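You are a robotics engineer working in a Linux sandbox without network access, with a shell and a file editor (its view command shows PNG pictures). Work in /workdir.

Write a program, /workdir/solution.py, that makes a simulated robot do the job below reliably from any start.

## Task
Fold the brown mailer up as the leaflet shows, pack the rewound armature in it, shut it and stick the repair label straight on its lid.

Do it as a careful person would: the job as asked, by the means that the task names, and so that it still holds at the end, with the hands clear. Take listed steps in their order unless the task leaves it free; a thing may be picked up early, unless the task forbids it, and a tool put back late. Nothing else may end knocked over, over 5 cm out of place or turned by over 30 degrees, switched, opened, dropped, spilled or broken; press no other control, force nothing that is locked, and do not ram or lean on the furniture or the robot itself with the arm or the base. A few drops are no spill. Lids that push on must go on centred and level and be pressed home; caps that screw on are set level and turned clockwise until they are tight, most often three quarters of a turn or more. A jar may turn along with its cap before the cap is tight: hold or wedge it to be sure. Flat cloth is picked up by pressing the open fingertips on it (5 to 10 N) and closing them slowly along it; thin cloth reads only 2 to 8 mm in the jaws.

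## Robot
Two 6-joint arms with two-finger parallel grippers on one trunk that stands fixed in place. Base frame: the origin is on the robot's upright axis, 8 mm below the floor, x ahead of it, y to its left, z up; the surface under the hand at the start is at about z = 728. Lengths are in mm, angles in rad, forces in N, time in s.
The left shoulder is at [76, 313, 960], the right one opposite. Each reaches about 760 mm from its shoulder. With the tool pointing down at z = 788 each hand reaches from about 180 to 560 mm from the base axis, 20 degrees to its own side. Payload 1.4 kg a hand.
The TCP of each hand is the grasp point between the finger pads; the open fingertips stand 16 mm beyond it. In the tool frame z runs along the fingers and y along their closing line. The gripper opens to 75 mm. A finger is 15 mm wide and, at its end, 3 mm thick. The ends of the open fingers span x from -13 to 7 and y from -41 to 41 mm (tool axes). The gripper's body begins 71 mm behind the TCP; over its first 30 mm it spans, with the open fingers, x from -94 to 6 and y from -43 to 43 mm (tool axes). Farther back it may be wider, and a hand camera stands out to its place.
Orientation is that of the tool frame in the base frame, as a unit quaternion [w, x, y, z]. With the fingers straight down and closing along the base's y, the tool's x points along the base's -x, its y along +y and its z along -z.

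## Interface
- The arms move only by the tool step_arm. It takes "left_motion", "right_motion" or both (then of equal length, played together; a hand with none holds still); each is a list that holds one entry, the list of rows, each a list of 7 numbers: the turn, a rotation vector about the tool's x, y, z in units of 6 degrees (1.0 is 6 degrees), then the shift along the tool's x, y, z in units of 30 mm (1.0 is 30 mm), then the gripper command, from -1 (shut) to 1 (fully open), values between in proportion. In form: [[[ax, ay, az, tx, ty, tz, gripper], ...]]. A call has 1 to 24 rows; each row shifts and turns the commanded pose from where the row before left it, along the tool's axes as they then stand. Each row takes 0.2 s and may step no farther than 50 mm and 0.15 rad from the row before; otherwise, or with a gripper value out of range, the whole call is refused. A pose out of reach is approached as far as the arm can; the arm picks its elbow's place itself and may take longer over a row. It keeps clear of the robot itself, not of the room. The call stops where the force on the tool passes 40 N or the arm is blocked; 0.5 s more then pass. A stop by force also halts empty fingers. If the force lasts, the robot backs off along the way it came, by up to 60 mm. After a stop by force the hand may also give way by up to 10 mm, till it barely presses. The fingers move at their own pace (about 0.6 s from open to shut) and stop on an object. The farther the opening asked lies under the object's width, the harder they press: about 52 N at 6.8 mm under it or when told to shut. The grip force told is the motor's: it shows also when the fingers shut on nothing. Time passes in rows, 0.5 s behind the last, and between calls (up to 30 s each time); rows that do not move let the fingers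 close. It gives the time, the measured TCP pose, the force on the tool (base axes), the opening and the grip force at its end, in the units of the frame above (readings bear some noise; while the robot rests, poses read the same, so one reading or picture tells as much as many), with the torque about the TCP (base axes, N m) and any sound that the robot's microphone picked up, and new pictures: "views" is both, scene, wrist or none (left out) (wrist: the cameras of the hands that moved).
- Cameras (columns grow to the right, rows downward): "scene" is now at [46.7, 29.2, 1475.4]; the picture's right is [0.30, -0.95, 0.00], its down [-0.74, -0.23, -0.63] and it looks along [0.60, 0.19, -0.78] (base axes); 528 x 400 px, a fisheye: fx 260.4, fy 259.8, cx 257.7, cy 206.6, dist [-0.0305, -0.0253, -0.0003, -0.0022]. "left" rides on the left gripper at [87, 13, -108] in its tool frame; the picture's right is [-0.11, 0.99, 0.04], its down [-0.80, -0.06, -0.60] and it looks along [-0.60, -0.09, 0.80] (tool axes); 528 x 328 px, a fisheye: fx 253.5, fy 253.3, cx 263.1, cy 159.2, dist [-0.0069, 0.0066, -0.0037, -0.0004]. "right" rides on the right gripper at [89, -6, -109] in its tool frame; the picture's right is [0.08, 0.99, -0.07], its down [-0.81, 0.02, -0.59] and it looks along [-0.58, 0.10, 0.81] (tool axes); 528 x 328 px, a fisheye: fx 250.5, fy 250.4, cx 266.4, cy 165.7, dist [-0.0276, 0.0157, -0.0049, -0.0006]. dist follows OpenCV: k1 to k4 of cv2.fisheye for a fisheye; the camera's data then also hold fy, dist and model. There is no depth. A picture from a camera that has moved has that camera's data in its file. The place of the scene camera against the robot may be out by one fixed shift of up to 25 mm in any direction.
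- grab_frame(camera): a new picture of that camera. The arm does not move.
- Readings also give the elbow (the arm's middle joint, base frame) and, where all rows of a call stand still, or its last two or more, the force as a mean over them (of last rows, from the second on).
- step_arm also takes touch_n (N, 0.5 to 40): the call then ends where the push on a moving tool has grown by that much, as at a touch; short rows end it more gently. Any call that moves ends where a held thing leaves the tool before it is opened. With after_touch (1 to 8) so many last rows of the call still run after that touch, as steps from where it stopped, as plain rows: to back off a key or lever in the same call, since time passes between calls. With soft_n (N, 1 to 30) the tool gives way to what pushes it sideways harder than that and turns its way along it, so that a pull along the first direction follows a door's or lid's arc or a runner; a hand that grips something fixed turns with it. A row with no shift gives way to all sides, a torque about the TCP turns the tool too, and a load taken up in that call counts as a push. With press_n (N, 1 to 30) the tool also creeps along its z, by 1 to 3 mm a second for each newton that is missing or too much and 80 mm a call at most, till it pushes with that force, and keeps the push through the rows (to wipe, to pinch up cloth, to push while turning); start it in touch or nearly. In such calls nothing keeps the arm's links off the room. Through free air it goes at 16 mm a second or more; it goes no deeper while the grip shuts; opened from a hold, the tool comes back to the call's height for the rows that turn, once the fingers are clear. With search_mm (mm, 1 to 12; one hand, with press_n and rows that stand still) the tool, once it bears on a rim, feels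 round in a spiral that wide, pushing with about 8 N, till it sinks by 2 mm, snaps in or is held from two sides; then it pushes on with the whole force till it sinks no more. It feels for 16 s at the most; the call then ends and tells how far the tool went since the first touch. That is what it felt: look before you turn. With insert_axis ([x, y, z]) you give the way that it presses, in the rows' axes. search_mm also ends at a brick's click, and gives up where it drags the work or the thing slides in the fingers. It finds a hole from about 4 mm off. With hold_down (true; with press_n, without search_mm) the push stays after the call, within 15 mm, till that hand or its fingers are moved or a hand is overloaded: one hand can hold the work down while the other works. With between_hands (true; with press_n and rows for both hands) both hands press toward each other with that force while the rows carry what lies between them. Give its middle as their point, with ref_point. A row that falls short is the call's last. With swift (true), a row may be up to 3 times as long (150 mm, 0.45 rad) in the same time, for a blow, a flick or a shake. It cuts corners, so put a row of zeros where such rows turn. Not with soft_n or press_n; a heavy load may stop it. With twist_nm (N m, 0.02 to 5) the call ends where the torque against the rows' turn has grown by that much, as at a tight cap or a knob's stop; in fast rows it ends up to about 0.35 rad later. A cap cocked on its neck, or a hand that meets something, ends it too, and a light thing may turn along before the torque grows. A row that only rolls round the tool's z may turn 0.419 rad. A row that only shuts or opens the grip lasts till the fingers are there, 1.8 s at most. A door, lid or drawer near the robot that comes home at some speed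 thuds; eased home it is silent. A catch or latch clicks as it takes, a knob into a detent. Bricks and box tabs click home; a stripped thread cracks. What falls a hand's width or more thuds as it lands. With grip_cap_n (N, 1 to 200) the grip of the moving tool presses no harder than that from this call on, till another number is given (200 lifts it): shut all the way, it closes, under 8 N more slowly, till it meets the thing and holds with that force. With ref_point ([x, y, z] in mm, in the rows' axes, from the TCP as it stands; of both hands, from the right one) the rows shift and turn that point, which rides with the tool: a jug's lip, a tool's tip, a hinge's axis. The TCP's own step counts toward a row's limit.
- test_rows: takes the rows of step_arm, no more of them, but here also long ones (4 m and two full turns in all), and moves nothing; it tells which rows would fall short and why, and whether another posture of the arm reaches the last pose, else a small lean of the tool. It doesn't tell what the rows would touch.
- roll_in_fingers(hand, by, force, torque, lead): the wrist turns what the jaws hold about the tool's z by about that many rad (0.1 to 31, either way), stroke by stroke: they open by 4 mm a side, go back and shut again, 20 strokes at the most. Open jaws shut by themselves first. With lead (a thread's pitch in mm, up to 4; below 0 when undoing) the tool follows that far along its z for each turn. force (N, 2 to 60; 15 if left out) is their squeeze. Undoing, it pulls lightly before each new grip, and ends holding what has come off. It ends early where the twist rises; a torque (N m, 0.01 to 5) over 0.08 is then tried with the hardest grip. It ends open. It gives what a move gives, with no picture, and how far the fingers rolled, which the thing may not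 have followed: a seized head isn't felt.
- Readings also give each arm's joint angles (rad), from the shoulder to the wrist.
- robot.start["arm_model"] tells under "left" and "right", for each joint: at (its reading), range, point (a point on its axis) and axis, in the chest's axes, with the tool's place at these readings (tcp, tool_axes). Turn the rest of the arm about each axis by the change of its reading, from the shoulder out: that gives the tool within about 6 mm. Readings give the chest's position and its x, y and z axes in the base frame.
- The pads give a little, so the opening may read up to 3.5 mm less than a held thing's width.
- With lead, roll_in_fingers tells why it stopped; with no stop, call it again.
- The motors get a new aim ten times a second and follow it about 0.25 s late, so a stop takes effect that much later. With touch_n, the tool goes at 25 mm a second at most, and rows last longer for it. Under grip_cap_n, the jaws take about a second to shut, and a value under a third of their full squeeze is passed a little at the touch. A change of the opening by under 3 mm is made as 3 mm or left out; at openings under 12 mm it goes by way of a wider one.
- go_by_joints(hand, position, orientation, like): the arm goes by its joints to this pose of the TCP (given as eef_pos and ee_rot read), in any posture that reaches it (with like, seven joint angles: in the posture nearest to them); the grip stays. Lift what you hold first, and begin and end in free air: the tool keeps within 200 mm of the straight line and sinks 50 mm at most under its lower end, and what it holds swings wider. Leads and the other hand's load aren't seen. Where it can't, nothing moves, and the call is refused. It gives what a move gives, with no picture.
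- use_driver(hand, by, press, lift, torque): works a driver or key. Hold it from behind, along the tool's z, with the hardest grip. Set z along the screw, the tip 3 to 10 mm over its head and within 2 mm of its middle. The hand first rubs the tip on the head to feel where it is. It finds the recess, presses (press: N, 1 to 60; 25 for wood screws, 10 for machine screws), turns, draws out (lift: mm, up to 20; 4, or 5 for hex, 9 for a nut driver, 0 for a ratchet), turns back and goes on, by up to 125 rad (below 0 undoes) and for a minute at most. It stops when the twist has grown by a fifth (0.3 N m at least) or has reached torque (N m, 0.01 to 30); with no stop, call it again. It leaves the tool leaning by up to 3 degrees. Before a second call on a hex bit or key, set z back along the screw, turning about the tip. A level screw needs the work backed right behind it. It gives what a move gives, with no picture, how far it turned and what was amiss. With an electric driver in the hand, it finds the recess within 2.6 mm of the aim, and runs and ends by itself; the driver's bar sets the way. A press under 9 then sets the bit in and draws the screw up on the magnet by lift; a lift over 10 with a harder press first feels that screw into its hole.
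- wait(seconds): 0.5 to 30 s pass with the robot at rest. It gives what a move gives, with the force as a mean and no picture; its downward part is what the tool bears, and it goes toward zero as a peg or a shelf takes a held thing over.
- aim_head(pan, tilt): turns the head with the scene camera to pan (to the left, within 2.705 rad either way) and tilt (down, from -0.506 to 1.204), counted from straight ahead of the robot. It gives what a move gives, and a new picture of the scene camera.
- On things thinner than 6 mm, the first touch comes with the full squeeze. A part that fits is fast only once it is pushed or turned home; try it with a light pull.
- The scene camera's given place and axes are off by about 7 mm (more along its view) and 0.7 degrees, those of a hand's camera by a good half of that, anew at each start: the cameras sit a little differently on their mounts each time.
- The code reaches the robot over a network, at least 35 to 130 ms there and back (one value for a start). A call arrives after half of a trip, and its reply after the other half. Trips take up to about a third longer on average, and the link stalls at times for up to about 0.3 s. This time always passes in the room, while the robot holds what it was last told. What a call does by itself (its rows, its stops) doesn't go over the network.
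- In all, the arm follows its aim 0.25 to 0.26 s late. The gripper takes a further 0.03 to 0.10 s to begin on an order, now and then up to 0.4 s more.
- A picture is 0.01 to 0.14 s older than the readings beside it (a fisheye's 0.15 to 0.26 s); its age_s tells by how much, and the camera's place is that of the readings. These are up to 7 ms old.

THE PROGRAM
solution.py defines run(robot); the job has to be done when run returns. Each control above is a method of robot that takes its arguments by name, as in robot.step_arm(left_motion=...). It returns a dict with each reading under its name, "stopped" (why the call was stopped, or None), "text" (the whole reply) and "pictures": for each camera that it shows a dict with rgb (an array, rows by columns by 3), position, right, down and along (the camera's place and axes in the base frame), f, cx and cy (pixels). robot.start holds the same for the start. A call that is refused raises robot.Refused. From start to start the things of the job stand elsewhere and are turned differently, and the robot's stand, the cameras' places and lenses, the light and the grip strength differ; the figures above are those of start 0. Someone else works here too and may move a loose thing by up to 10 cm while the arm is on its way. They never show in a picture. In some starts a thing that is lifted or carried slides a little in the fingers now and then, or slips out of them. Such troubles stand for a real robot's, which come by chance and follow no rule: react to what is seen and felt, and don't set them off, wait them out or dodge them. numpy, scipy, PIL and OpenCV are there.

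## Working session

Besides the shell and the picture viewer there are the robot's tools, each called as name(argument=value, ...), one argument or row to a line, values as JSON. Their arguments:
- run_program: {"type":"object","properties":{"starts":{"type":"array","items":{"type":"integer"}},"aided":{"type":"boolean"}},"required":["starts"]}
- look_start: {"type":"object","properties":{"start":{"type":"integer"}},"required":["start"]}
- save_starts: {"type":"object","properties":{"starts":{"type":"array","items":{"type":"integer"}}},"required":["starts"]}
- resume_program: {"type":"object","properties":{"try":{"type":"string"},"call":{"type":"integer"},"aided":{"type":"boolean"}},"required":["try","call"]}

Start 0 reads:
time_s: 0.0
left_eef_pos: [240.9, 486.6, 1005.9]
left_ee_rot: [-0.001, -0.001, 1.0, 0.01]
left_force: [1.0, 0.5, -0.7]
left_ft_torque: [-0.03, -0.02, -0.05]
left_grip_width: 75.0
left_grasp_force: 0.0
left_joint angles: [-0.684, 0.07, 0.0, 1.651, 1.41, 1.587, -0.682]
left_elbow: [89.9, 323.9, 1222.9]
right_eef_pos: [324.8, -81.3, 943.0]
right_ee_rot: [0.004, -0.002, 1.0, -0.001]
right_force: [0.4, -0.7, 0.2]
right_ft_torque: [0.0, -0.01, -0.01]
right_grip_width: 75.0
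right_grasp_force: 0.1
right_joint angles: [0.62, 0.412, 0.0, 1.471, 1.253, 1.576, 0.616]
right_elbow: [161.9, -227.0, 1202.0]
chest position: [0.0, 0.0, 960.0]
chest axes: [[1.0, -0.0002, 0.0], [0.0002, 1.0, 0.0], [0.0, 0.0, 1.0]]
head pan, tilt: [0.305, 0.887]
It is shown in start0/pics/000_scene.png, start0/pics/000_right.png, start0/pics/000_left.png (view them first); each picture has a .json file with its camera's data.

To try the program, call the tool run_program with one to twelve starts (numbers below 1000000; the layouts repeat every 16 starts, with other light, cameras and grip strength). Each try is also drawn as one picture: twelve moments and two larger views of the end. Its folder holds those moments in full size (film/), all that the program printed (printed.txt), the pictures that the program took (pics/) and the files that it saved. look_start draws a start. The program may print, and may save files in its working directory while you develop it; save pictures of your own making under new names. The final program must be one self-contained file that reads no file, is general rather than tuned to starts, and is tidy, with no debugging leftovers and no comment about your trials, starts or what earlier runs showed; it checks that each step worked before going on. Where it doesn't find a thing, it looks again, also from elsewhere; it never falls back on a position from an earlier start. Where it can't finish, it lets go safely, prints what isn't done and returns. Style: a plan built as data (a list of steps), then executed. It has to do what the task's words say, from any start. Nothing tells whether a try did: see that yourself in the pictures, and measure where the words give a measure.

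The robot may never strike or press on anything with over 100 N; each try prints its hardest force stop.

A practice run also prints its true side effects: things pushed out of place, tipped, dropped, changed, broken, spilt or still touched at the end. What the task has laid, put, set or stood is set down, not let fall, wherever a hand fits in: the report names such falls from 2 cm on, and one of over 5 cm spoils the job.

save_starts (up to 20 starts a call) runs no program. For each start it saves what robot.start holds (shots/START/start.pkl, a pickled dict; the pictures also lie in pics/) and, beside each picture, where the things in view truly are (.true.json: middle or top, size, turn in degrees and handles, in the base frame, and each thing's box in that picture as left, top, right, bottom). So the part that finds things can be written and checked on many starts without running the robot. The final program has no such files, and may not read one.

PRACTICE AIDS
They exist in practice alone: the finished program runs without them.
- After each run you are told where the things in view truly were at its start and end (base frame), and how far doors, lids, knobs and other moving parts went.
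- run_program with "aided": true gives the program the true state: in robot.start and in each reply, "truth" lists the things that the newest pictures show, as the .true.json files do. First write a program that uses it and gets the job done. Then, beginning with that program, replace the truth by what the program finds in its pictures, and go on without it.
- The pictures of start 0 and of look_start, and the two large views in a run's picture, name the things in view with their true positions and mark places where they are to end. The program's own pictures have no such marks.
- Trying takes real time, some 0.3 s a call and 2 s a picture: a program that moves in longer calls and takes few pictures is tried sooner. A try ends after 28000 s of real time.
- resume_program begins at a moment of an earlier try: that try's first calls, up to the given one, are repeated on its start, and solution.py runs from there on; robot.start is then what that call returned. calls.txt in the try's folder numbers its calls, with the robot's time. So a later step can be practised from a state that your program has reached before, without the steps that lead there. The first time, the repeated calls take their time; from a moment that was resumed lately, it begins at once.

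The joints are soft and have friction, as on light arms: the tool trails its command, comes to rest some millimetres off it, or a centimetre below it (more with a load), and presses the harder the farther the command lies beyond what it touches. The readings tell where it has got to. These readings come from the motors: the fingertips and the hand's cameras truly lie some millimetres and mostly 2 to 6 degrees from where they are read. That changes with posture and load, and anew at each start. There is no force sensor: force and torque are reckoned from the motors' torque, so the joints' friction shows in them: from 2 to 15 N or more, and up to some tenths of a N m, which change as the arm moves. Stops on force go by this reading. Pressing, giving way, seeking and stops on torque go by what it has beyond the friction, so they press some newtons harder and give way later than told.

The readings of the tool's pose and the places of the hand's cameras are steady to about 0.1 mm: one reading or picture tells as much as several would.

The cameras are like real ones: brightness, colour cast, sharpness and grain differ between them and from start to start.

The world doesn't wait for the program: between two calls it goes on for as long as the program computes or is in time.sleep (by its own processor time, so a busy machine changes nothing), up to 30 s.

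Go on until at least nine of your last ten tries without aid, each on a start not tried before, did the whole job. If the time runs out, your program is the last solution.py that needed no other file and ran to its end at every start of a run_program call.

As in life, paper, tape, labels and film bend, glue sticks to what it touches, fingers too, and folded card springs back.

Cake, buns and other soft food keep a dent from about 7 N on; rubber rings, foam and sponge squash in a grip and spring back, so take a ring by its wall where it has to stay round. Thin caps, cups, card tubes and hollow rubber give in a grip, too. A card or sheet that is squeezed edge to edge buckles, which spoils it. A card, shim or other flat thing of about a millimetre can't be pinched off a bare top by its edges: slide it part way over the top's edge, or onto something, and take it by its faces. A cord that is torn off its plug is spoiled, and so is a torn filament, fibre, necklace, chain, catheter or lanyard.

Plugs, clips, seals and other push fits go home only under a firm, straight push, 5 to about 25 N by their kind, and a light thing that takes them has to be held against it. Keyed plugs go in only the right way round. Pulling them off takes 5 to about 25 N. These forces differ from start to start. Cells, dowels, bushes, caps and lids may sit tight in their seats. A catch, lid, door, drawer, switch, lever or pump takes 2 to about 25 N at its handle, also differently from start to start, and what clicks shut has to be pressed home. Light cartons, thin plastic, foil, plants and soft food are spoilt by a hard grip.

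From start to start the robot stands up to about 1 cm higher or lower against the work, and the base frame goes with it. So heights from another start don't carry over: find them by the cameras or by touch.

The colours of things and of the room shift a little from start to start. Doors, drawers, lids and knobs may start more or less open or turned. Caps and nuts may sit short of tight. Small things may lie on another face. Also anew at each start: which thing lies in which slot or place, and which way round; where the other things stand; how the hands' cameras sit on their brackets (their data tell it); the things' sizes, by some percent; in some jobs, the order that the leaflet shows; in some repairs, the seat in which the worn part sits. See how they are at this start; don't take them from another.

```bash
cd /workdir; ls -laR . | head -50; cat start0/pics/*.json; nproc; free -g; python3 -c "import cv2,scipy,numpy;print(cv2.__version__,scipy.__version__,numpy.__version__)"; pip list 2>/dev/null
```

```text
.:
total 16
drwxr-xr-x  4 agent agent 4096 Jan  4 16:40 .
drwxr-xr-x 22 root  root  4096 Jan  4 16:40 ..
drwxr-xr-x  2 agent agent 4096 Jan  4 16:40 pics
drwxr-xr-x  3 agent agent 4096 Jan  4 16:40 start0

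./pics:
total 8
drwxr-xr-x 2 agent agent 4096 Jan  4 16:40 .
drwxr-xr-x 4 agent agent 4096 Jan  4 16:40 ..

./start0:
total 12
drwxr-xr-x 3 agent agent 4096 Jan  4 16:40 .
drwxr-xr-x 4 agent agent 4096 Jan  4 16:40 ..
drwxr-xr-x 2 agent agent 4096 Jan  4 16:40 pics

./start0/pics:
total 832
drwxr-xr-x 2 agent agent   4096 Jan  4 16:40 .
drwxr-xr-x 3 agent agent   4096 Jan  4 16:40 ..
-rw-r--r-- 1 agent agent    275 Jan  1  1970 000_left.json
-rw-r--r-- 1 agent agent 249787 Jan  1  1970 000_left.png
-rw-r--r-- 1 agent agent    273 Jan  1  1970 000_right.json
-rw-r--r-- 1 agent agent 241928 Jan  1  1970 000_right.png
-rw-r--r-- 1 agent agent    273 Jan  1  1970 000_scene.json
-rw-r--r-- 1 agent agent 333753 Jan  1  1970 000_scene.png
{"position": [154.1, 496.5, 1116.3], "right": [0.105, 0.9944, -0.0171], "down": [0.7969, -0.0738, 0.5996], "along": [0.5949, -0.0766, -0.8001], "f": 253.5, "cx": 263.1, "cy": 159.2, "fy": 253.3, "dist": [-0.0069, 0.0066, -0.0037, -0.0004], "model": "fisheye", "age_s": 0.204}{"position": [235.6, -87.9, 1052.0], "right": [-0.0813, 0.9943, 0.0694], "down": [0.8032, 0.024, 0.5953], "along": [0.5903, 0.1042, -0.8005], "f": 250.5, "cx": 266.4, "cy": 165.7, "fy": 250.4, "dist": [-0.0276, 0.0157, -0.0049, -0.0006], "model": "fisheye", "age_s": 0.205}{"position": [46.7, 29.2, 1475.4], "right": [0.3012, -0.9536, 0.0], "down": [-0.7392, -0.2335, -0.6317], "along": [0.6023, 0.1903, -0.7752], "f": 260.4, "cx": 257.7, "cy": 206.6, "fy": 259.8, "dist": [-0.0305, -0.0253, -0.0003, -0.0022], "model": "fisheye", "age_s": 0.252}2
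               total        used        free      shared  buff/cache   available
Mem:               3           0           3           0           0           3
Swap:              0           0           0
4.12.0 1.16.1 2.3.5
```

View /workdir/start0/pics/000_scene.png

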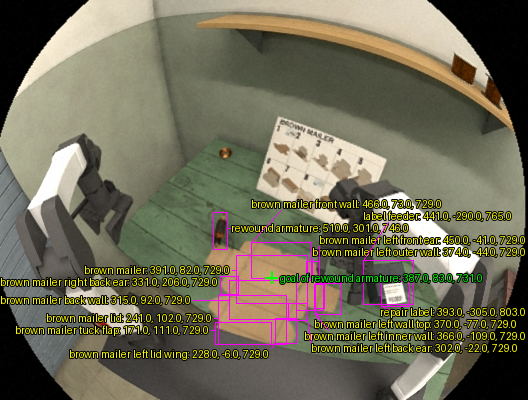

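View /workdir/start0/pics/000_right.png

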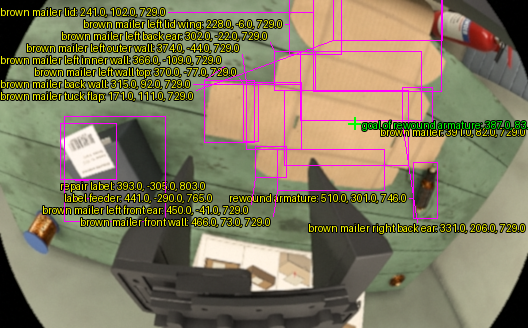

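View /workdir/start0/pics/000_left.png

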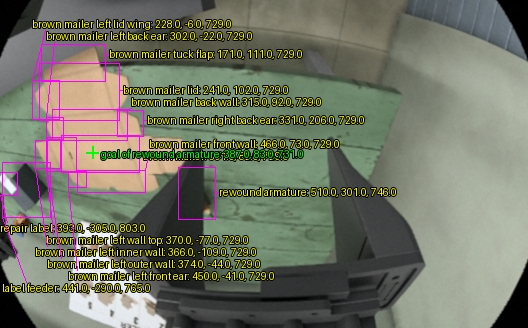

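save_starts(
  starts=[0,1,2,3,4,5,6,7,8,9,10,11,12,13,14,15],
)

```text
shots/0: start.pkl, pics/000_scene.true.json, pics/000_right.true.json, pics/000_left.true.json
shots/1: start.pkl, pics/000_scene.true.json, pics/000_right.true.json, pics/000_left.true.json
shots/2: start.pkl, pics/000_scene.true.json, pics/000_right.true.json, pics/000_left.true.json
shots/3: start.pkl, pics/000_scene.true.json, pics/000_right.true.json, pics/000_left.true.json
shots/4: start.pkl, pics/000_scene.true.json, pics/000_right.true.json, pics/000_left.true.json
shots/5: start.pkl, pics/000_scene.true.json, pics/000_right.true.json, pics/000_left.true.json
shots/6: start.pkl, pics/000_scene.true.json, pics/000_right.true.json, pics/000_left.true.json
shots/7: start.pkl, pics/000_scene.true.json, pics/000_right.true.json, pics/000_left.true.json
shots/8: start.pkl, pics/000_scene.true.json, pics/000_right.true.json, pics/000_left.true.json
shots/9: start.pkl, pics/000_scene.true.json, pics/000_right.true.json, pics/000_left.true.json
shots/10: start.pkl, pics/000_scene.true.json, pics/000_right.true.json, pics/000_left.true.json
shots/11: start.pkl, pics/000_scene.true.json, pics/000_right.true.json, pics/000_left.true.json
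shots/12: start.pkl, pics/000_scene.true.json, pics/000_right.true.json, pics/000_left.true.json
shots/13: start.pkl, pics/000_scene.true.json, pics/000_right.true.json, pics/000_left.true.json
shots/14: start.pkl, pics/000_scene.true.json, pics/000_right.true.json, pics/000_left.true.json
shots/15: start.pkl, pics/000_scene.true.json, pics/000_right.true.json, pics/000_left.true.json
```

```bash
cd /workdir; ls -R shots/0; cat shots/0/pics/000_scene.true.json; echo; python3 -c "
import pickle,pprint
d=pickle.load(open('shots/0/start.pkl','rb'))
for k,v in d.items():
    if k=='pictures':
        for c,p in v.items(): print(c,{a:(b if a!='rgb' else b.shape) for a,b in p.items()})
    else: print(k,':',v)
"
```

```text
shots/0:
pics
start.pkl

shots/0/pics:
000_left.json
000_left.png
000_left.true.json
000_right.json
000_right.png
000_right.true.json
000_scene.json
000_scene.png
000_scene.true.json
{"time_s": 0.0, "things": [{"name": "brown mailer", "centre": [391.0, 82.0, 729.0], "size": [196.0, 93.0, 3.0], "yaw": 83.0, "tilt": 0, "foot_top_z": [728.0, 731.0], "box": [236, 255, 307, 303]}, {"name": "rewound armature", "centre": [510.0, 301.0, 746.0], "size": [155.0, 36.0, 36.0], "yaw": -170.0, "tilt": 0, "foot_top_z": [728.0, 764.0], "box": [213, 212, 227, 249]}, {"name": "brown mailer inside", "top": [387.0, 83.0, 731.0], "size": [152.0, 66.0], "yaw": 83.0}, {"name": "repair label", "centre": [393.0, -305.0, 803.0], "size": [70.0, 66.0, 0.0], "yaw": -73.0, "tilt": 0, "foot_top_z": [803.0, 804.0], "box": [381, 281, 409, 306]}, {"name": "brown mailer left wall top", "centre": [370.0, -77.0, 729.0], "moves": "turns", "axis": [-0.99, 0.13, 0.0], "pivot": [370.0, -74.0, 729.0], "now": -0.0, "shut_open": [90.0, 0.0], "box": [314, 284, 324, 308]}, {"name": "brown mailer left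 inner wall", "centre": [366.0, -109.0, 729.0], "handles": [[363.0, -130.0, 729.0]], "moves": "turns", "axis": [-0.99, 0.13, 0.0], "pivot": [369.0, -80.0, 729.0], "now": -0.0, "shut_open": [90.0, 0.0], "box": [315, 283, 341, 314]}, {"name": "brown mailer left outer wall", "centre": [374.0, -44.0, 729.0], "moves": "turns", "axis": [-0.99, 0.13, 0.0], "pivot": [378.0, -15.0, 729.0], "now": -0.0, "shut_open": [90.0, 0.0], "box": [296, 276, 323, 310]}, {"name": "brown mailer left back ear", "centre": [302.0, -22.0, 729.0], "handles": [[304.0, -37.0, 729.0]], "moves": "turns", "axis": [-0.99, 0.13, 0.0], "pivot": [302.0, -2.0, 729.0], "now": 0.0, "shut_open": [90.0, 0.0], "box": [288, 303, 307, 320]}, {"name": "brown mailer left lid wing", "centre": [228.0, -6.0, 729.0], "handles": [[217.0, -25.0, 729.0]], "moves": "turns", "axis": [-0.99, 0.13, 0.0], "pivot": [232.0, 15.0, 729.0], "now": 0.0, "shut_open": [90.0, 0.0], "box": [275, 318, 296, 343]}, {"name": "brown mailer left front ear", "centre": [450.0, -41.0, 729.0], "handles": [[444.0, -55.0, 729.0]], "moves": "turns", "axis": [-0.99, 0.13, 0.0], "pivot": [454.0, -21.0, 729.0], "now": -0.0, "shut_open": [90.0, 0.0], "box": [306, 261, 319, 280]}, {"name": "brown mailer back wall", "centre": [315.0, 92.0, 729.0], "moves": "turns", "axis": [0.13, 0.99, 0.0], "pivot": [344.0, 88.0, 729.0], "now": -0.0, "shut_open": [90.0, 0.0], "box": [229, 280, 296, 319]}, {"name": "brown mailer lid", "centre": [241.0, 102.0, 729.0], "moves": "turns", "axis": [0.13, 0.99, 0.0], "pivot": [286.0, 96.0, 729.0], "now": -0.0, "shut_open": [90.0, 0.0], "box": [218, 295, 286, 344]}, {"name": "label feeder", "centre": [441.0, -290.0, 765.0], "size": [120.0, 118.0, 75.0], "yaw": -73.0, "tilt": 0, "foot_top_z": [728.0, 803.0], "box": [363, 260, 413, 304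]}, {"name": "brown mailer front wall", "centre": [466.0, 73.0, 729.0], "moves": "turns", "axis": [-0.13, -0.99, 0.0], "pivot": [437.0, 77.0, 729.0], "now": -0.0, "shut_open": [90.0, 0.0], "box": [251, 242, 311, 278]}, {"name": "brown mailer tuck flap", "centre": [171.0, 111.0, 729.0], "handles": [[153.0, 113.0, 729.0]], "moves": "turns", "axis": [0.13, 0.99, 0.0], "pivot": [197.0, 108.0, 729.0], "now": -0.0, "shut_open": [90.0, 0.0], "box": [215, 322, 271, 344]}, {"name": "brown mailer right back ear", "centre": [331.0, 206.0, 729.0], "handles": [[337.0, 220.0, 729.0]], "moves": "turns", "axis": [0.99, -0.13, 0.0], "pivot": [327.0, 186.0, 729.0], "now": 0.0, "shut_open": [90.0, 0.0], "box": [220, 276, 238, 294]}]}
stopped : None
text : time_s: 0.0
left_eef_pos: [240.9, 486.6, 1005.9]
left_ee_rot: [-0.001, -0.001, 1.0, 0.01]
left_force: [1.0, 0.5, -0.7]
left_ft_torque: [-0.03, -0.02, -0.05]
left_grip_width: 75.0
left_grasp_force: 0.0
left_joint angles: [-0.684, 0.07, 0.0, 1.651, 1.41, 1.587, -0.682]
left_elbow: [89.9, 323.9, 1222.9]
right_eef_pos: [324.8, -81.3, 943.0]
right_ee_rot: [0.004, -0.002, 1.0, -0.001]
right_force: [0.4, -0.7, 0.2]
right_ft_torque: [0.0, -0.01, -0.01]
right_grip_width: 75.0
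right_grasp_force: 0.1
right_joint angles: [0.62, 0.412, 0.0, 1.471, 1.253, 1.576, 0.616]
right_elbow: [161.9, -227.0, 1202.0]
chest position: [0.0, 0.0, 960.0]
chest axes: [[1.0, -0.0002, 0.0], [0.0002, 1.0, 0.0], [0.0, 0.0, 1.0]]
head pan, tilt: [0.305, 0.887]
time_s : 0.0
left_eef_pos : [240.9, 486.6, 1005.9]
left_ee_rot : [-0.001, -0.001, 1.0, 0.01]
left_force : [1.0, 0.5, -0.7]
left_ft_torque : [-0.03, -0.02, -0.05]
left_grip_width : 75.0
left_grasp_force : 0.0
left_joint angles : [-0.684, 0.07, 0.0, 1.651, 1.41, 1.587, -0.682]
left_elbow : [89.9, 323.9, 1222.9]
right_eef_pos : [324.8, -81.3, 943.0]
right_ee_rot : [0.004, -0.002, 1.0, -0.001]
right_force : [0.4, -0.7, 0.2]
right_ft_torque : [0.0, -0.01, -0.01]
right_grip_width : 75.0
right_grasp_force : 0.1
right_joint angles : [0.62, 0.412, 0.0, 1.471, 1.253, 1.576, 0.616]
right_elbow : [161.9, -227.0, 1202.0]
chest position : [0.0, 0.0, 960.0]
chest axes : [[1.0, -0.0002, 0.0], [0.0002, 1.0, 0.0], [0.0, 0.0, 1.0]]
head pan, tilt : [0.305, 0.887]
scene {'position': array([  46.7,   29.2, 1475.4]), 'right': array([ 0.3012, -0.9536,  0.    ]), 'down': array([-0.7392, -0.2335, -0.6317]), 'along': array([ 0.6023,  0.1903, -0.7752]), 'f': 260.4, 'cx': 257.7, 'cy': 206.6, 'fy': 259.8, 'dist': array([-0.0305, -0.0253, -0.0003, -0.0022]), 'model': 'fisheye', 'age_s': 0.252, 'rgb': (400, 528, 3)}
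right {'position': array([ 235.6,  -87.9, 1052. ]), 'right': array([-0.0813,  0.9943,  0.0694]), 'down': array([0.8032, 0.024 , 0.5953]), 'along': array([ 0.5903,  0.1042, -0.8005]), 'f': 250.5, 'cx': 266.4, 'cy': 165.7, 'fy': 250.4, 'dist': array([-0.0276,  0.0157, -0.0049, -0.0006]), 'model': 'fisheye', 'age_s': 0.205, 'rgb': (328, 528, 3)}
left {'position': array([ 154.1,  496.5, 1116.3]), 'right': array([ 0.105 ,  0.9944, -0.0171]), 'down': array([ 0.7969, -0.0738,  0.5996]), 'along': array([ 0.5949, -0.0766, -0.8001]), 'f': 253.5, 'cx': 263.1, 'cy': 159.2, 'fy': 253.3, 'dist': array([-0.0069,  0.0066, -0.0037, -0.0004]), 'model': 'fisheye', 'age_s': 0.204, 'rgb': (328, 528, 3)}
arm_model : {'left': {'at': [-0.68365, 0.06929, 0.0, 1.65143, 1.40953, 1.58703, -0.6819], 'range': [[-2.58309, 3.01942], [-1.53589, 2.05949], [0.0, 0.0], [0.03491, 3.05433], [-1.53589, 1.53589], [0.03491, 3.10669], [-2.05949, 2.05949]], 'point': [[60.0, 300.0, -40.9], [75.5, 312.6, 0.0], [75.5, 312.6, 0.0], [89.7, 324.2, 263.4], [284.5, 482.8, 286.1], [315.7, 508.3, 212.6], [285.0, 484.1, 176.8]], 'axis': [[0.0, 0.0, -1.0], [-0.6316, 0.7753, 0.0], [0.0, 0.0, 0.0], [-0.6316, 0.7753, 0.0], [-0.6316, 0.7753, 0.0], [0.7752, 0.6316, 0.0114], [0.0014, -0.0198, 0.9998]], 'slides': [False, False, False, False, False, False, False], 'tcp': [240.9, 486.6, 45.9], 'tool_axes': [[-1.0, -0.0018, 0.0014], [-0.0018, 0.9998, 0.0198], [-0.0014, 0.0198, -0.9998]]}, 'right': {'at': [0.61889, 0.41155, 0.0, 1.47184, 1.25245, 1.57656, 0.61558], 'range': [[-2.58309, 3.01942], [-1.53589, 2.05949], [0.0, 0.0], [0.03491, 3.05433], [-1.53589, 1.53589], [0.03491, 3.10669], [-2.05949, 2.05949]], 'point': [[60.0, -300.0, -40.9], [76.3, -288.4, 0.0], [76.3, -288.4, 0.0], [162.3, -227.1, 241.9], [367.2, -81.2, 223.7], [399.8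, -58.0, 149.9], [367.9, -81.0, 114.4]], 'axis': [[0.0, 0.0, 1.0], [-0.5801, 0.8145, 0.0], [0.0, 0.0, 0.0], [-0.5801, 0.8145, 0.0], [-0.5801, 0.8145, 0.0], [-0.8145, -0.5801, -0.0058], [0.008, -0.0013, -1.0]], 'slides': [False, False, False, False, False, False, False], 'tcp': [324.9, -81.3, -17.0], 'tool_axes': [[-1.0, -0.0032, -0.008], [-0.0032, 1.0, -0.0013], [0.008, -0.0013, -1.0]]}}
```

```bash
cd /workdir; mkdir -p tmp; python3 -c "
import pickle,cv2,numpy as np,json
ims=[]
for s in range(16):
    d=pickle.load(open(f'shots/{s}/start.pkl','rb'))
    ims.append(d['pictures']['scene']['rgb'][:,:,::-1])
    T={}
    for c in ['scene','left','right']:
        for t in json.load(open(f'shots/{s}/pics/000_{c}.true.json'))['things']: T[t['name']]=t
    print(s,d['left_eef_pos'],d['right_eef_pos'],d['head pan, tilt'])
    for n in ['brown mailer','brown mailer inside','rewound armature','repair label','label feeder']:
        if n in T: print('   ',{k:v for k,v in T[n].items() if k!='box'})
    print('    ',[n.replace('brown mailer ','') for n in T][5:] if s<2 else '')
for k in range(2):
    cv2.imwrite(f'tmp/all{k}.png',np.vstack([np.hstack(ims[k*8+i*3:k*8+i*3+3]) if i<2 else np.hstack(ims[k*8+6:k*8+8]+[ims[0]*0]) for i in range(3)]))
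"
```

```text
0 [240.9, 486.6, 1005.9] [324.8, -81.3, 943.0] [0.305, 0.887]
    {'name': 'brown mailer', 'centre': [391.0, 82.0, 729.0], 'size': [196.0, 93.0, 3.0], 'yaw': 83.0, 'tilt': 0, 'foot_top_z': [728.0, 731.0]}
    {'name': 'brown mailer inside', 'top': [387.0, 83.0, 731.0], 'size': [152.0, 66.0], 'yaw': 83.0}
    {'name': 'rewound armature', 'centre': [510.0, 301.0, 746.0], 'size': [155.0, 36.0, 36.0], 'yaw': -170.0, 'tilt': 0, 'foot_top_z': [728.0, 764.0]}
    {'name': 'repair label', 'centre': [393.0, -305.0, 803.0], 'size': [70.0, 66.0, 0.0], 'yaw': -73.0, 'tilt': 0, 'foot_top_z': [803.0, 804.0]}
    {'name': 'label feeder', 'centre': [441.0, -290.0, 765.0], 'size': [120.0, 118.0, 75.0], 'yaw': -73.0, 'tilt': 0, 'foot_top_z': [728.0, 803.0]}
     ['left inner wall', 'left outer wall', 'left back ear', 'left lid wing', 'left front ear', 'back wall', 'lid', 'label feeder', 'front wall', 'tuck flap', 'right back ear']
1 [247.7, 482.2, 972.4] [273.6, -449.6, 964.5] [-0.276, 1.201]
    {'name': 'brown mailer', 'centre': [443.0, 70.0, 726.0], 'size': [196.0, 93.0, 3.0], 'yaw': -62.0, 'tilt': 0, 'foot_top_z': [724.0, 727.0]}
    {'name': 'brown mailer inside', 'top': [447.0, 71.0, 727.0], 'size': [152.0, 66.0], 'yaw': -62.0}
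    {'name': 'rewound armature', 'centre': [551.0, 355.0, 742.0], 'size': [155.0, 36.0, 36.0], 'yaw': 0.0, 'tilt': 0, 'foot_top_z': [724.0, 760.0]}
    {'name': 'repair label', 'centre': [325.0, -393.0, 800.0], 'size': [70.0, 66.0, 0.0], 'yaw': -102.0, 'tilt': 0, 'foot_top_z': [799.0, 800.0]}
    {'name': 'label feeder', 'centre': [374.0, -403.0, 762.0], 'size': [120.0, 118.0, 75.0], 'yaw': -102.0, 'tilt': 0, 'foot_top_z': [724.0, 799.0]}
     ['left inner wall', 'left wall top', 'left outer wall', 'left back ear', 'left front ear', 'left lid wing']
2 [232.8, 499.2, 985.5] [284.7, -427.0, 964.4] [-0.271, 1.201]
    {'name': 'brown mailer', 'centre': [406.0, 101.0, 727.0], 'size': [196.0, 93.0, 3.0], 'yaw': -117.0, 'tilt': 0, 'foot_top_z': [725.0, 728.0]}
    {'name': 'brown mailer inside', 'top': [410.0, 99.0, 728.0], 'size': [152.0, 66.0], 'yaw': -117.0}
    {'name': 'rewound armature', 'centre': [595.0, 276.0, 743.0], 'size': [155.0, 36.0, 36.0], 'yaw': 64.0, 'tilt': 0, 'foot_top_z': [725.0, 761.0]}
    {'name': 'repair label', 'centre': [546.0, -177.0, 801.0], 'size': [70.0, 66.0, 0.0], 'yaw': -86.0, 'tilt': 0, 'foot_top_z': [800.0, 801.0]}
     
3 [301.3, 144.1, 1013.9] [316.8, -102.2, 943.2] [0.159, 1.201]
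    {'name': 'brown mailer', 'centre': [380.0, 21.0, 729.0], 'size': [196.0, 93.0, 3.0], 'yaw': 110.0, 'tilt': 0, 'foot_top_z': [728.0, 731.0]}
    {'name': 'brown mailer inside', 'top': [377.0, 19.0, 731.0], 'size': [152.0, 66.0], 'yaw': 110.0}
    {'name': 'rewound armature', 'centre': [446.0, 264.0, 746.0], 'size': [155.0, 36.0, 36.0], 'yaw': 77.0, 'tilt': 0, 'foot_top_z': [728.0, 764.0]}
    {'name': 'repair label', 'centre': [336.0, -315.0, 803.0], 'size': [70.0, 66.0, 0.0], 'yaw': -94.0, 'tilt': 0, 'foot_top_z': [803.0, 803.0]}
    {'name': 'label feeder', 'centre': [386.0, -318.0, 765.0], 'size': [120.0, 118.0, 75.0], 'yaw': -94.0, 'tilt': 0, 'foot_top_z': [728.0, 803.0]}
     
4 [347.5, 189.7, 929.3] [355.5, -172.7, 929.2] [-0.209, 1.155]
    {'name': 'brown mailer', 'centre': [442.0, 21.0, 715.0], 'size': [196.0, 93.0, 3.0], 'yaw': -55.0, 'tilt': 0, 'foot_top_z': [714.0, 717.0]}
    {'name': 'brown mailer inside', 'top': [446.0, 23.0, 717.0], 'size': [152.0, 66.0], 'yaw': -55.0}
    {'name': 'rewound armature', 'centre': [352.0, 258.0, 732.0], 'size': [155.0, 36.0, 36.0], 'yaw': 174.0, 'tilt': 0, 'foot_top_z': [714.0, 750.0]}
    {'name': 'repair label', 'centre': [428.0, -301.0, 789.0], 'size': [70.0, 66.0, 0.0], 'yaw': -109.0, 'tilt': 0, 'foot_top_z': [789.0, 789.0]}
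    {'name': 'label feeder', 'centre': [475.0, -317.0, 751.0], 'size': [120.0, 118.0, 75.0], 'yaw': -109.0, 'tilt': 0, 'foot_top_z': [714.0, 789.0]}
     
5 [270.8, 8.1, 938.3] [182.6, -532.6, 976.8] [-0.302, 1.122]
    {'name': 'brown mailer', 'centre': [292.0, -140.0, 723.0], 'size': [196.0, 93.0, 3.0], 'yaw': 114.0, 'tilt': 0, 'foot_top_z': [722.0, 725.0]}
    {'name': 'brown mailer inside', 'top': [289.0, -142.0, 725.0], 'size': [152.0, 66.0], 'yaw': 114.0}
    {'name': 'rewound armature', 'centre': [335.0, 195.0, 740.0], 'size': [155.0, 36.0, 36.0], 'yaw': 60.0, 'tilt': 0, 'foot_top_z': [722.0, 758.0]}
    {'name': 'repair label', 'centre': [468.0, -492.0, 797.0], 'size': [70.0, 66.0, 0.0], 'yaw': -56.0, 'tilt': 0, 'foot_top_z': [797.0, 798.0]}
     
6 [267.9, 591.3, 925.7] [377.8, -458.2, 922.3] [0.164, 0.883]
    {'name': 'brown mailer', 'centre': [466.0, 95.0, 713.0], 'size': [196.0, 93.0, 3.0], 'yaw': 26.0, 'tilt': 0, 'foot_top_z': [712.0, 715.0]}
    {'name': 'brown mailer inside', 'top': [464.0, 99.0, 715.0], 'size': [152.0, 66.0], 'yaw': 26.0}
    {'name': 'rewound armature', 'centre': [578.0, 438.0, 730.0], 'size': [155.0, 36.0, 36.0], 'yaw': -109.0, 'tilt': 0, 'foot_top_z': [712.0, 748.0]}
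    {'name': 'repair label', 'centre': [635.0, -89.0, 787.0], 'size': [70.0, 66.0, 0.0], 'yaw': -108.0, 'tilt': 0, 'foot_top_z': [787.0, 788.0]}
     
7 [368.2, 144.1, 938.5] [340.0, -197.5, 975.1] [0.068, 0.822]
    {'name': 'brown mailer', 'centre': [335.0, 4.0, 724.0], 'size': [196.0, 93.0, 3.0], 'yaw': -75.0, 'tilt': 0, 'foot_top_z': [723.0, 726.0]}
    {'name': 'brown mailer inside', 'top': [339.0, 5.0, 726.0], 'size': [152.0, 66.0], 'yaw': -75.0}
    {'name': 'rewound armature', 'centre': [213.0, 337.0, 741.0], 'size': [155.0, 36.0, 36.0], 'yaw': 52.0, 'tilt': 0, 'foot_top_z': [723.0, 759.0]}
    {'name': 'repair label', 'centre': [413.0, -435.0, 798.0], 'size': [70.0, 66.0, 0.0], 'yaw': -54.0, 'tilt': 0, 'foot_top_z': [798.0, 799.0]}
     
8 [323.3, 81.2, 943.2] [356.4, -263.8, 942.9] [0.295, 0.997]
    {'name': 'brown mailer', 'centre': [323.0, -43.0, 728.0], 'size': [196.0, 93.0, 3.0], 'yaw': -96.0, 'tilt': 0, 'foot_top_z': [727.0, 730.0]}
    {'name': 'brown mailer inside', 'top': [327.0, -43.0, 730.0], 'size': [152.0, 66.0], 'yaw': -96.0}
    {'name': 'rewound armature', 'centre': [318.0, 256.0, 745.0], 'size': [155.0, 36.0, 36.0], 'yaw': -40.0, 'tilt': 0, 'foot_top_z': [727.0, 763.0]}
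    {'name': 'repair label', 'centre': [262.0, -366.0, 802.0], 'size': [70.0, 66.0, 0.0], 'yaw': -106.0, 'tilt': 0, 'foot_top_z': [802.0, 803.0]}
    {'name': 'label feeder', 'centre': [310.0, -379.0, 764.0], 'size': [120.0, 118.0, 75.0], 'yaw': -106.0, 'tilt': 0, 'foot_top_z': [727.0, 802.0]}
     
9 [223.7, 610.8, 932.5] [393.0, -410.3, 927.6] [0.539, 1.201]
    {'name': 'brown mailer', 'centre': [410.0, 242.0, 717.0], 'size': [196.0, 93.0, 3.0], 'yaw': -143.0, 'tilt': 0, 'foot_top_z': [716.0, 719.0]}
    {'name': 'brown mailer inside', 'top': [412.0, 239.0, 719.0], 'size': [152.0, 66.0], 'yaw': -143.0}
    {'name': 'rewound armature', 'centre': [445.0, 472.0, 734.0], 'size': [155.0, 36.0, 36.0], 'yaw': -124.0, 'tilt': 0, 'foot_top_z': [716.0, 752.0]}
    {'name': 'repair label', 'centre': [492.0, -316.0, 791.0], 'size': [70.0, 66.0, 0.0], 'yaw': -62.0, 'tilt': 0, 'foot_top_z': [791.0, 791.0]}
    {'name': 'label feeder', 'centre': [536.0, -292.0, 753.0], 'size': [120.0, 118.0, 75.0], 'yaw': -62.0, 'tilt': 0, 'foot_top_z': [716.0, 791.0]}
     
10 [296.9, 151.0, 1008.3] [322.7, -92.2, 945.4] [0.176, 1.051]
    {'name': 'brown mailer', 'centre': [393.0, 54.0, 731.0], 'size': [196.0, 93.0, 3.0], 'yaw': 175.0, 'tilt': 0, 'foot_top_z': [730.0, 733.0]}
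    {'name': 'brown mailer inside', 'top': [393.0, 50.0, 733.0], 'size': [152.0, 66.0], 'yaw': 175.0}
    {'name': 'rewound armature', 'centre': [394.0, 345.0, 748.0], 'size': [155.0, 36.0, 36.0], 'yaw': 145.0, 'tilt': 0, 'foot_top_z': [730.0, 766.0]}
    {'name': 'repair label', 'centre': [414.0, -255.0, 805.0], 'size': [70.0, 66.0, 0.0], 'yaw': -122.0, 'tilt': 0, 'foot_top_z': [805.0, 805.0]}
    {'name': 'label feeder', 'centre': [457.0, -281.0, 767.0], 'size': [120.0, 118.0, 75.0], 'yaw': -122.0, 'tilt': 0, 'foot_top_z': [730.0, 805.0]}
     
11 [183.7, 527.8, 1004.5] [309.2, -377.5, 970.9] [0.375, 0.696]
    {'name': 'brown mailer', 'centre': [415.0, 197.0, 724.0], 'size': [196.0, 93.0, 3.0], 'yaw': -62.0, 'tilt': 0, 'foot_top_z': [722.0, 725.0]}
    {'name': 'brown mailer inside', 'top': [418.0, 199.0, 725.0], 'size': [152.0, 66.0], 'yaw': -62.0}
    {'name': 'rewound armature', 'centre': [351.0, 507.0, 740.0], 'size': [155.0, 36.0, 36.0], 'yaw': -169.0, 'tilt': 0, 'foot_top_z': [722.0, 758.0]}
    {'name': 'repair label', 'centre': [581.0, -209.0, 798.0], 'size': [70.0, 66.0, 0.0], 'yaw': -53.0, 'tilt': 0, 'foot_top_z': [798.0, 798.0]}
    {'name': 'label feeder', 'centre': [621.0, -179.0, 760.0], 'size': [120.0, 118.0, 75.0], 'yaw': -53.0, 'tilt': 0, 'foot_top_z': [722.0, 797.0]}
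     
12 [296.6, 559.4, 941.7] [281.9, -437.5, 1007.3] [0.274, 0.75]
    {'name': 'brown mailer', 'centre': [457.0, 77.0, 725.0], 'size': [196.0, 93.0, 3.0], 'yaw': 133.0, 'tilt': 0, 'foot_top_z': [724.0, 727.0]}
    {'name': 'brown mailer inside', 'top': [454.0, 75.0, 727.0], 'size': [152.0, 66.0], 'yaw': 133.0}
    {'name': 'rewound armature', 'centre': [487.0, 368.0, 742.0], 'size': [155.0, 36.0, 36.0], 'yaw': -130.0, 'tilt': 0, 'foot_top_z': [724.0, 760.0]}
    {'name': 'repair label', 'centre': [509.0, -291.0, 799.0], 'size': [70.0, 66.0, 0.0], 'yaw': -107.0, 'tilt': 0, 'foot_top_z': [799.0, 800.0]}
    {'name': 'label feeder', 'centre': [556.0, -306.0, 761.0], 'size': [120.0, 118.0, 75.0], 'yaw': -107.0, 'tilt': 0, 'foot_top_z': [724.0, 799.0]}
     
13 [280.0, 184.7, 1014.4] [362.6, -155.2, 931.5] [0.164, 0.689]
    {'name': 'brown mailer', 'centre': [517.0, 95.0, 718.0], 'size': [196.0, 93.0, 3.0], 'yaw': 148.0, 'tilt': 0, 'foot_top_z': [716.0, 719.0]}
    {'name': 'brown mailer inside', 'top': [515.0, 91.0, 719.0], 'size': [152.0, 66.0], 'yaw': 148.0}
    {'name': 'rewound armature', 'centre': [639.0, 310.0, 734.0], 'size': [155.0, 36.0, 36.0], 'yaw': -92.0, 'tilt': 0, 'foot_top_z': [716.0, 752.0]}
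    {'name': 'repair label', 'centre': [467.0, -336.0, 792.0], 'size': [70.0, 66.0, 0.0], 'yaw': -75.0, 'tilt': 0, 'foot_top_z': [791.0, 792.0]}
    {'name': 'label feeder', 'centre': [515.0, -323.0, 754.0], 'size': [120.0, 118.0, 75.0], 'yaw': -75.0, 'tilt': 0, 'foot_top_z': [716.0, 791.0]}
     
14 [365.6, 467.9, 936.3] [227.9, -503.4, 1005.4] [-0.346, 1.07]
    {'name': 'brown mailer', 'centre': [454.0, -110.0, 723.0], 'size': [196.0, 93.0, 3.0], 'yaw': -113.0, 'tilt': 0, 'foot_top_z': [722.0, 725.0]}
    {'name': 'brown mailer inside', 'top': [458.0, -111.0, 725.0], 'size': [152.0, 66.0], 'yaw': -113.0}
    {'name': 'rewound armature', 'centre': [402.0, 292.0, 740.0], 'size': [155.0, 36.0, 36.0], 'yaw': -100.0, 'tilt': 0, 'foot_top_z': [722.0, 758.0]}
    {'name': 'repair label', 'centre': [488.0, -410.0, 797.0], 'size': [70.0, 66.0, 0.0], 'yaw': -98.0, 'tilt': 0, 'foot_top_z': [797.0, 797.0]}
    {'name': 'label feeder', 'centre': [537.0, -417.0, 759.0], 'size': [120.0, 118.0, 75.0], 'yaw': -98.0, 'tilt': 0, 'foot_top_z': [722.0, 797.0]}
     
15 [213.1, 514.4, 966.8] [272.0, -39.9, 984.7] [0.66, 1.201]
    {'name': 'brown mailer', 'centre': [441.0, 135.0, 712.0], 'size': [196.0, 93.0, 3.0], 'yaw': -78.0, 'tilt': 0, 'foot_top_z': [710.0, 713.0]}
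    {'name': 'brown mailer inside', 'top': [445.0, 136.0, 713.0], 'size': [152.0, 66.0], 'yaw': -78.0}
    {'name': 'rewound armature', 'centre': [536.0, 441.0, 728.0], 'size': [155.0, 36.0, 36.0], 'yaw': 164.0, 'tilt': 0, 'foot_top_z': [710.0, 746.0]}
    {'name': 'repair label', 'centre': [502.0, -206.0, 786.0], 'size': [70.0, 66.0, 0.0], 'yaw': -64.0, 'tilt': 0, 'foot_top_z': [785.0, 786.0]}
    {'name': 'label feeder', 'centre': [547.0, -184.0, 748.0], 'size': [120.0, 118.0, 75.0], 'yaw': -64.0, 'tilt': 0, 'foot_top_z': [710.0, 785.0]}
     
```

View /workdir/tmp/all0.png

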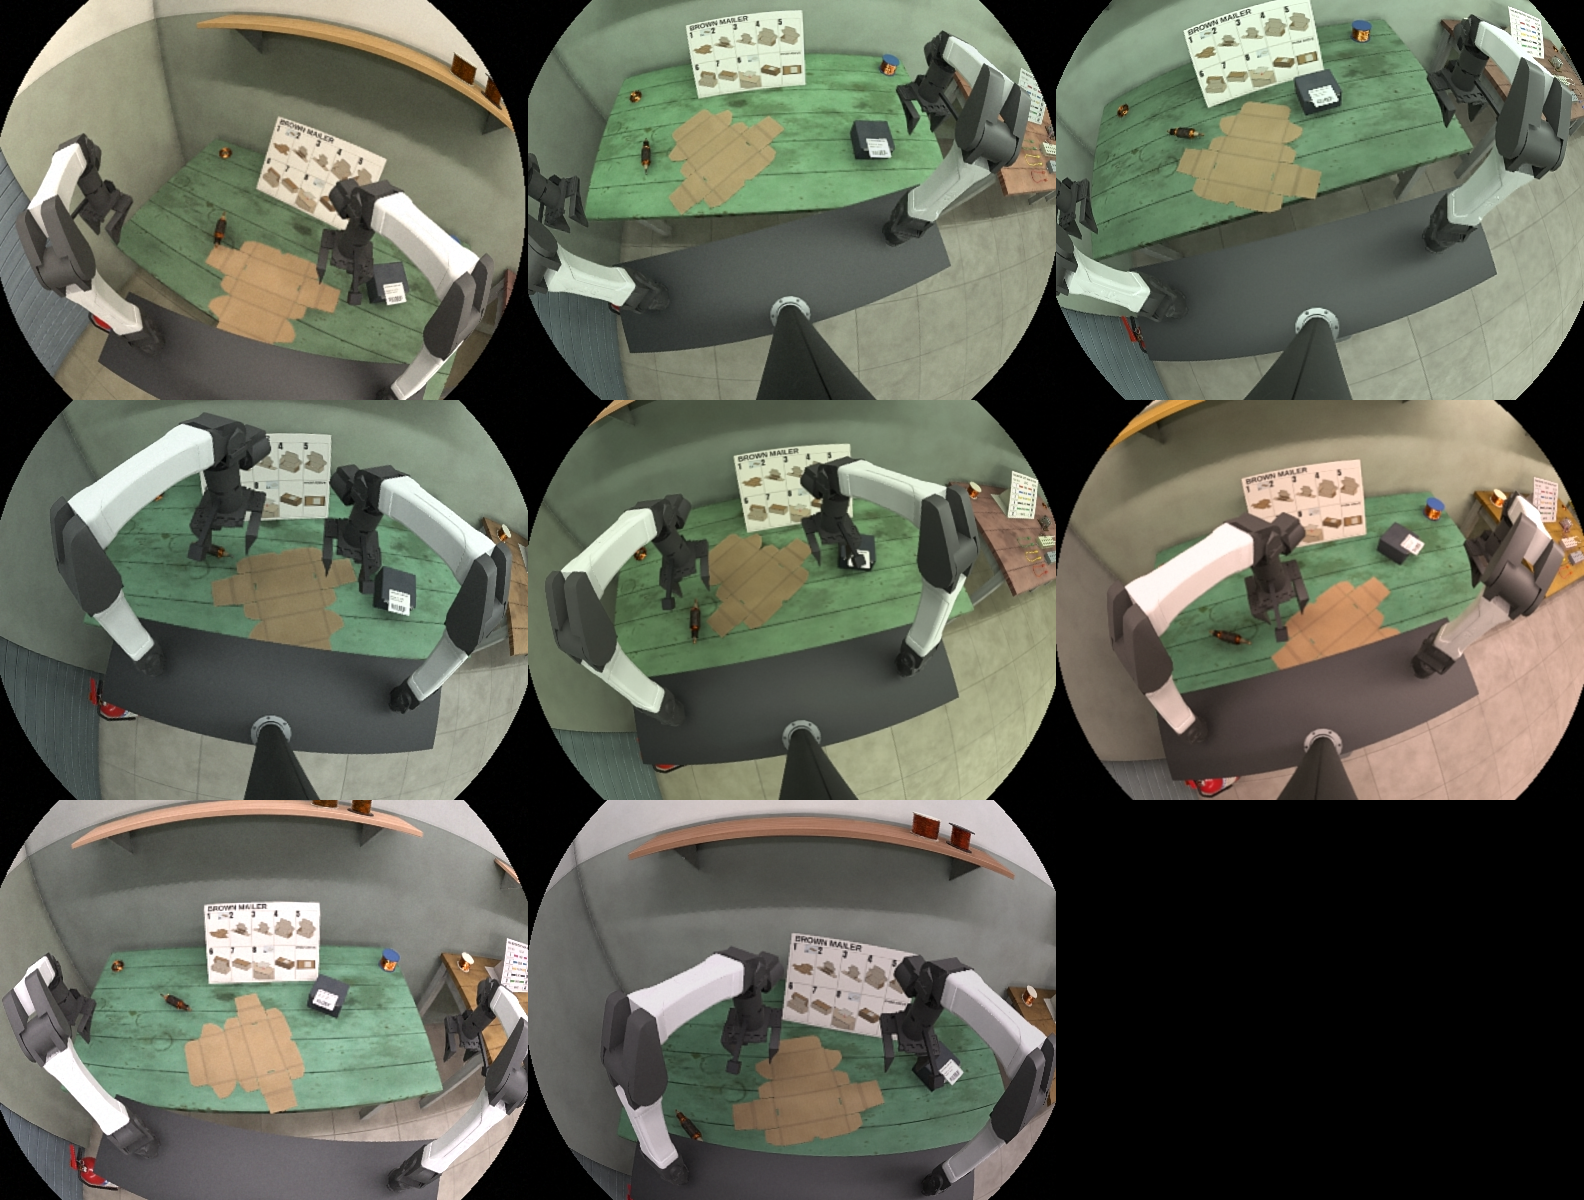

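```bash
cd /workdir; mkdir -p dev; cat > dev/geo.py <<'EOF'
import pickle,json,numpy as np,cv2
def load(s):
    d=pickle.load(open(f'/workdir/shots/{s}/start.pkl','rb'))
    T={}
    for c in ['scene','left','right']:
        for t in json.load(open(f'/workdir/shots/{s}/pics/000_{c}.true.json'))['things']: T[t['name']]=t
    return d,T
def project(p,P):
    P=np.asarray(P,float)-p['position']
    x,y,z=P@p['right'],P@p['down'],P@p['along']
    r=np.hypot(x,y)+1e-9; t=np.arctan2(r,z); k=p['dist']
    td=t*(1+k[0]*t**2+k[1]*t**4+k[2]*t**6+k[3]*t**8)
    return np.stack([p['cx']+p['f']*td*x/r,p['cy']+p['fy']*td*y/r],-1)
def ray(p,uv):
    uv=np.asarray(uv,float); a=(uv[...,0]-p['cx'])/p['f']; b=(uv[...,1]-p['cy'])/p['fy']
    td=np.hypot(a,b)+1e-9; t=td.copy(); k=p['dist']
    for _ in range(12): t=td/(1+k[0]*t**2+k[1]*t**4+k[2]*t**6+k[3]*t**8)
    s=np.sin(t)/td
    return (a*s)[...,None]*np.array(p['right'])+(b*s)[...,None]*np.array(p['down'])+np.cos(t)[...,None]*np.array(p['along'])
def onz(p,uv,z):
    d=ray(p,uv); return p['position']+d*((z-p['position'][2])/d[...,2:3])
EOF
python3 -c "
import sys; sys.path.insert(0,'dev')
from geo import *
np.set_printoptions(precision=1,suppress=True)
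d,T=load(6); p=d['pictures']['scene']
print(onz(p,[[209,183],[318,181],[75,308],[443,293],[115,148],[405,147]],712))
acc={}
for s in range(16):
    d,T=load(s); m=T['brown mailer']; 
    c=np.array(m['centre']); a=np.radians(m['yaw'])
    R=np.array([[np.cos(a),np.sin(a),0],[-np.sin(a),np.cos(a),0],[0,0,1]])
    for n,t in T.items():
        if 'pivot' in t:
            acc.setdefault(n,[]).append(np.r_[R@(t['pivot']-c),R@(t['centre']-c),R@t['axis'],R@(t['handles'][0]-c) if 'handles' in t else [0,0,0]])
for n in sorted(acc): print(n[13:].ljust(20),len(acc[n]),np.mean(acc[n],0),np.std(acc[n],0)[:2])
"

```

```text
[[ 710.6  326.6  712. ]
 [ 789.9  -85.4  712. ]
 [  95.9  654.7  712. ]
 [ 356.9 -562.7  712. ]
 [ 868.3  883.9  712. ]
 [1110.6 -533.1  712. ]]
back wall            8 [ 0.  46.6  0.   0.1 76.3  0.   1.  -0.   0.   0.   0.   0. ] [0.3 0.5]
front wall           7 [ -0.  -46.2   0.   -0.1 -75.6   0.   -1.    0.    0.    0.    0.    0. ] [0.7 0.2]
left back ear        10 [ -95.1   77.     0.  -115.1   74.6    0.     0.     1.     0.  -129.4
   70.9    0. ] [0.4 0.6]
left front ear       11 [ -94.9  -76.4    0.  -115.   -74.4    0.    -0.     1.     0.  -129.5
  -70.5    0. ] [0.7 0.6]
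left inner wall      9 [-164.    -0.1    0.  -192.7    0.     0.    -0.     1.     0.  -214.2
   -0.2    0. ] [0.5 1.2]
left lid wing        8 [ -86.9  149.     0.  -108.1  150.3    0.     0.     1.     0.  -128.8
  159.     0. ] [0.7 0.7]
left outer wall      10 [ -98.3    0.     0.  -128.    -0.     0.    -0.     1.     0.     0.
    0.     0. ] [0.4 0.7]
left wall top        9 [-157.5   -0.     0.  -160.8   -0.1    0.    -0.     1.     0.     0.
    0.     0. ] [0.4 1. ]
lid                  7 [ -0.1 105.4   0.    0.2 150.5   0.    1.   -0.    0.    0.    0.    0. ] [0.7 0.4]
right back ear       6 [ 95.   76.5   0.  115.3  74.3   0.   -0.   -1.    0.  129.4  70.3   0. ] [0.3 0.5]
right front ear      9 [ 94.4 -77.1   0.  114.7 -74.8   0.   -0.   -1.    0.  128.9 -71.4   0. ] [0.7 0.7]
right inner wall     8 [163.9  -0.7   0.  192.8  -0.6   0.   -0.   -1.    0.  214.2  -0.8   0. ] [0.5 0.8]
right lid wing       4 [ 86.9 148.6   0.  107.9 150.2   0.   -0.   -1.    0.  129.  158.8   0. ] [0.8 0.5]
right outer wall     10 [ 98.2  -0.2   0.  127.9  -0.4   0.   -0.   -1.    0.    0.    0.    0. ] [0.4 0.7]
right wall top       10 [157.1  -0.4   0.  160.8  -0.5   0.   -0.   -1.    0.    0.    0.    0. ] [0.4 1. ]
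tuck flap            5 [  0.2 195.2   0.    0.3 221.3   0.    1.   -0.    0.    0.4 239.3   0. ] [1.4 0.3]
```

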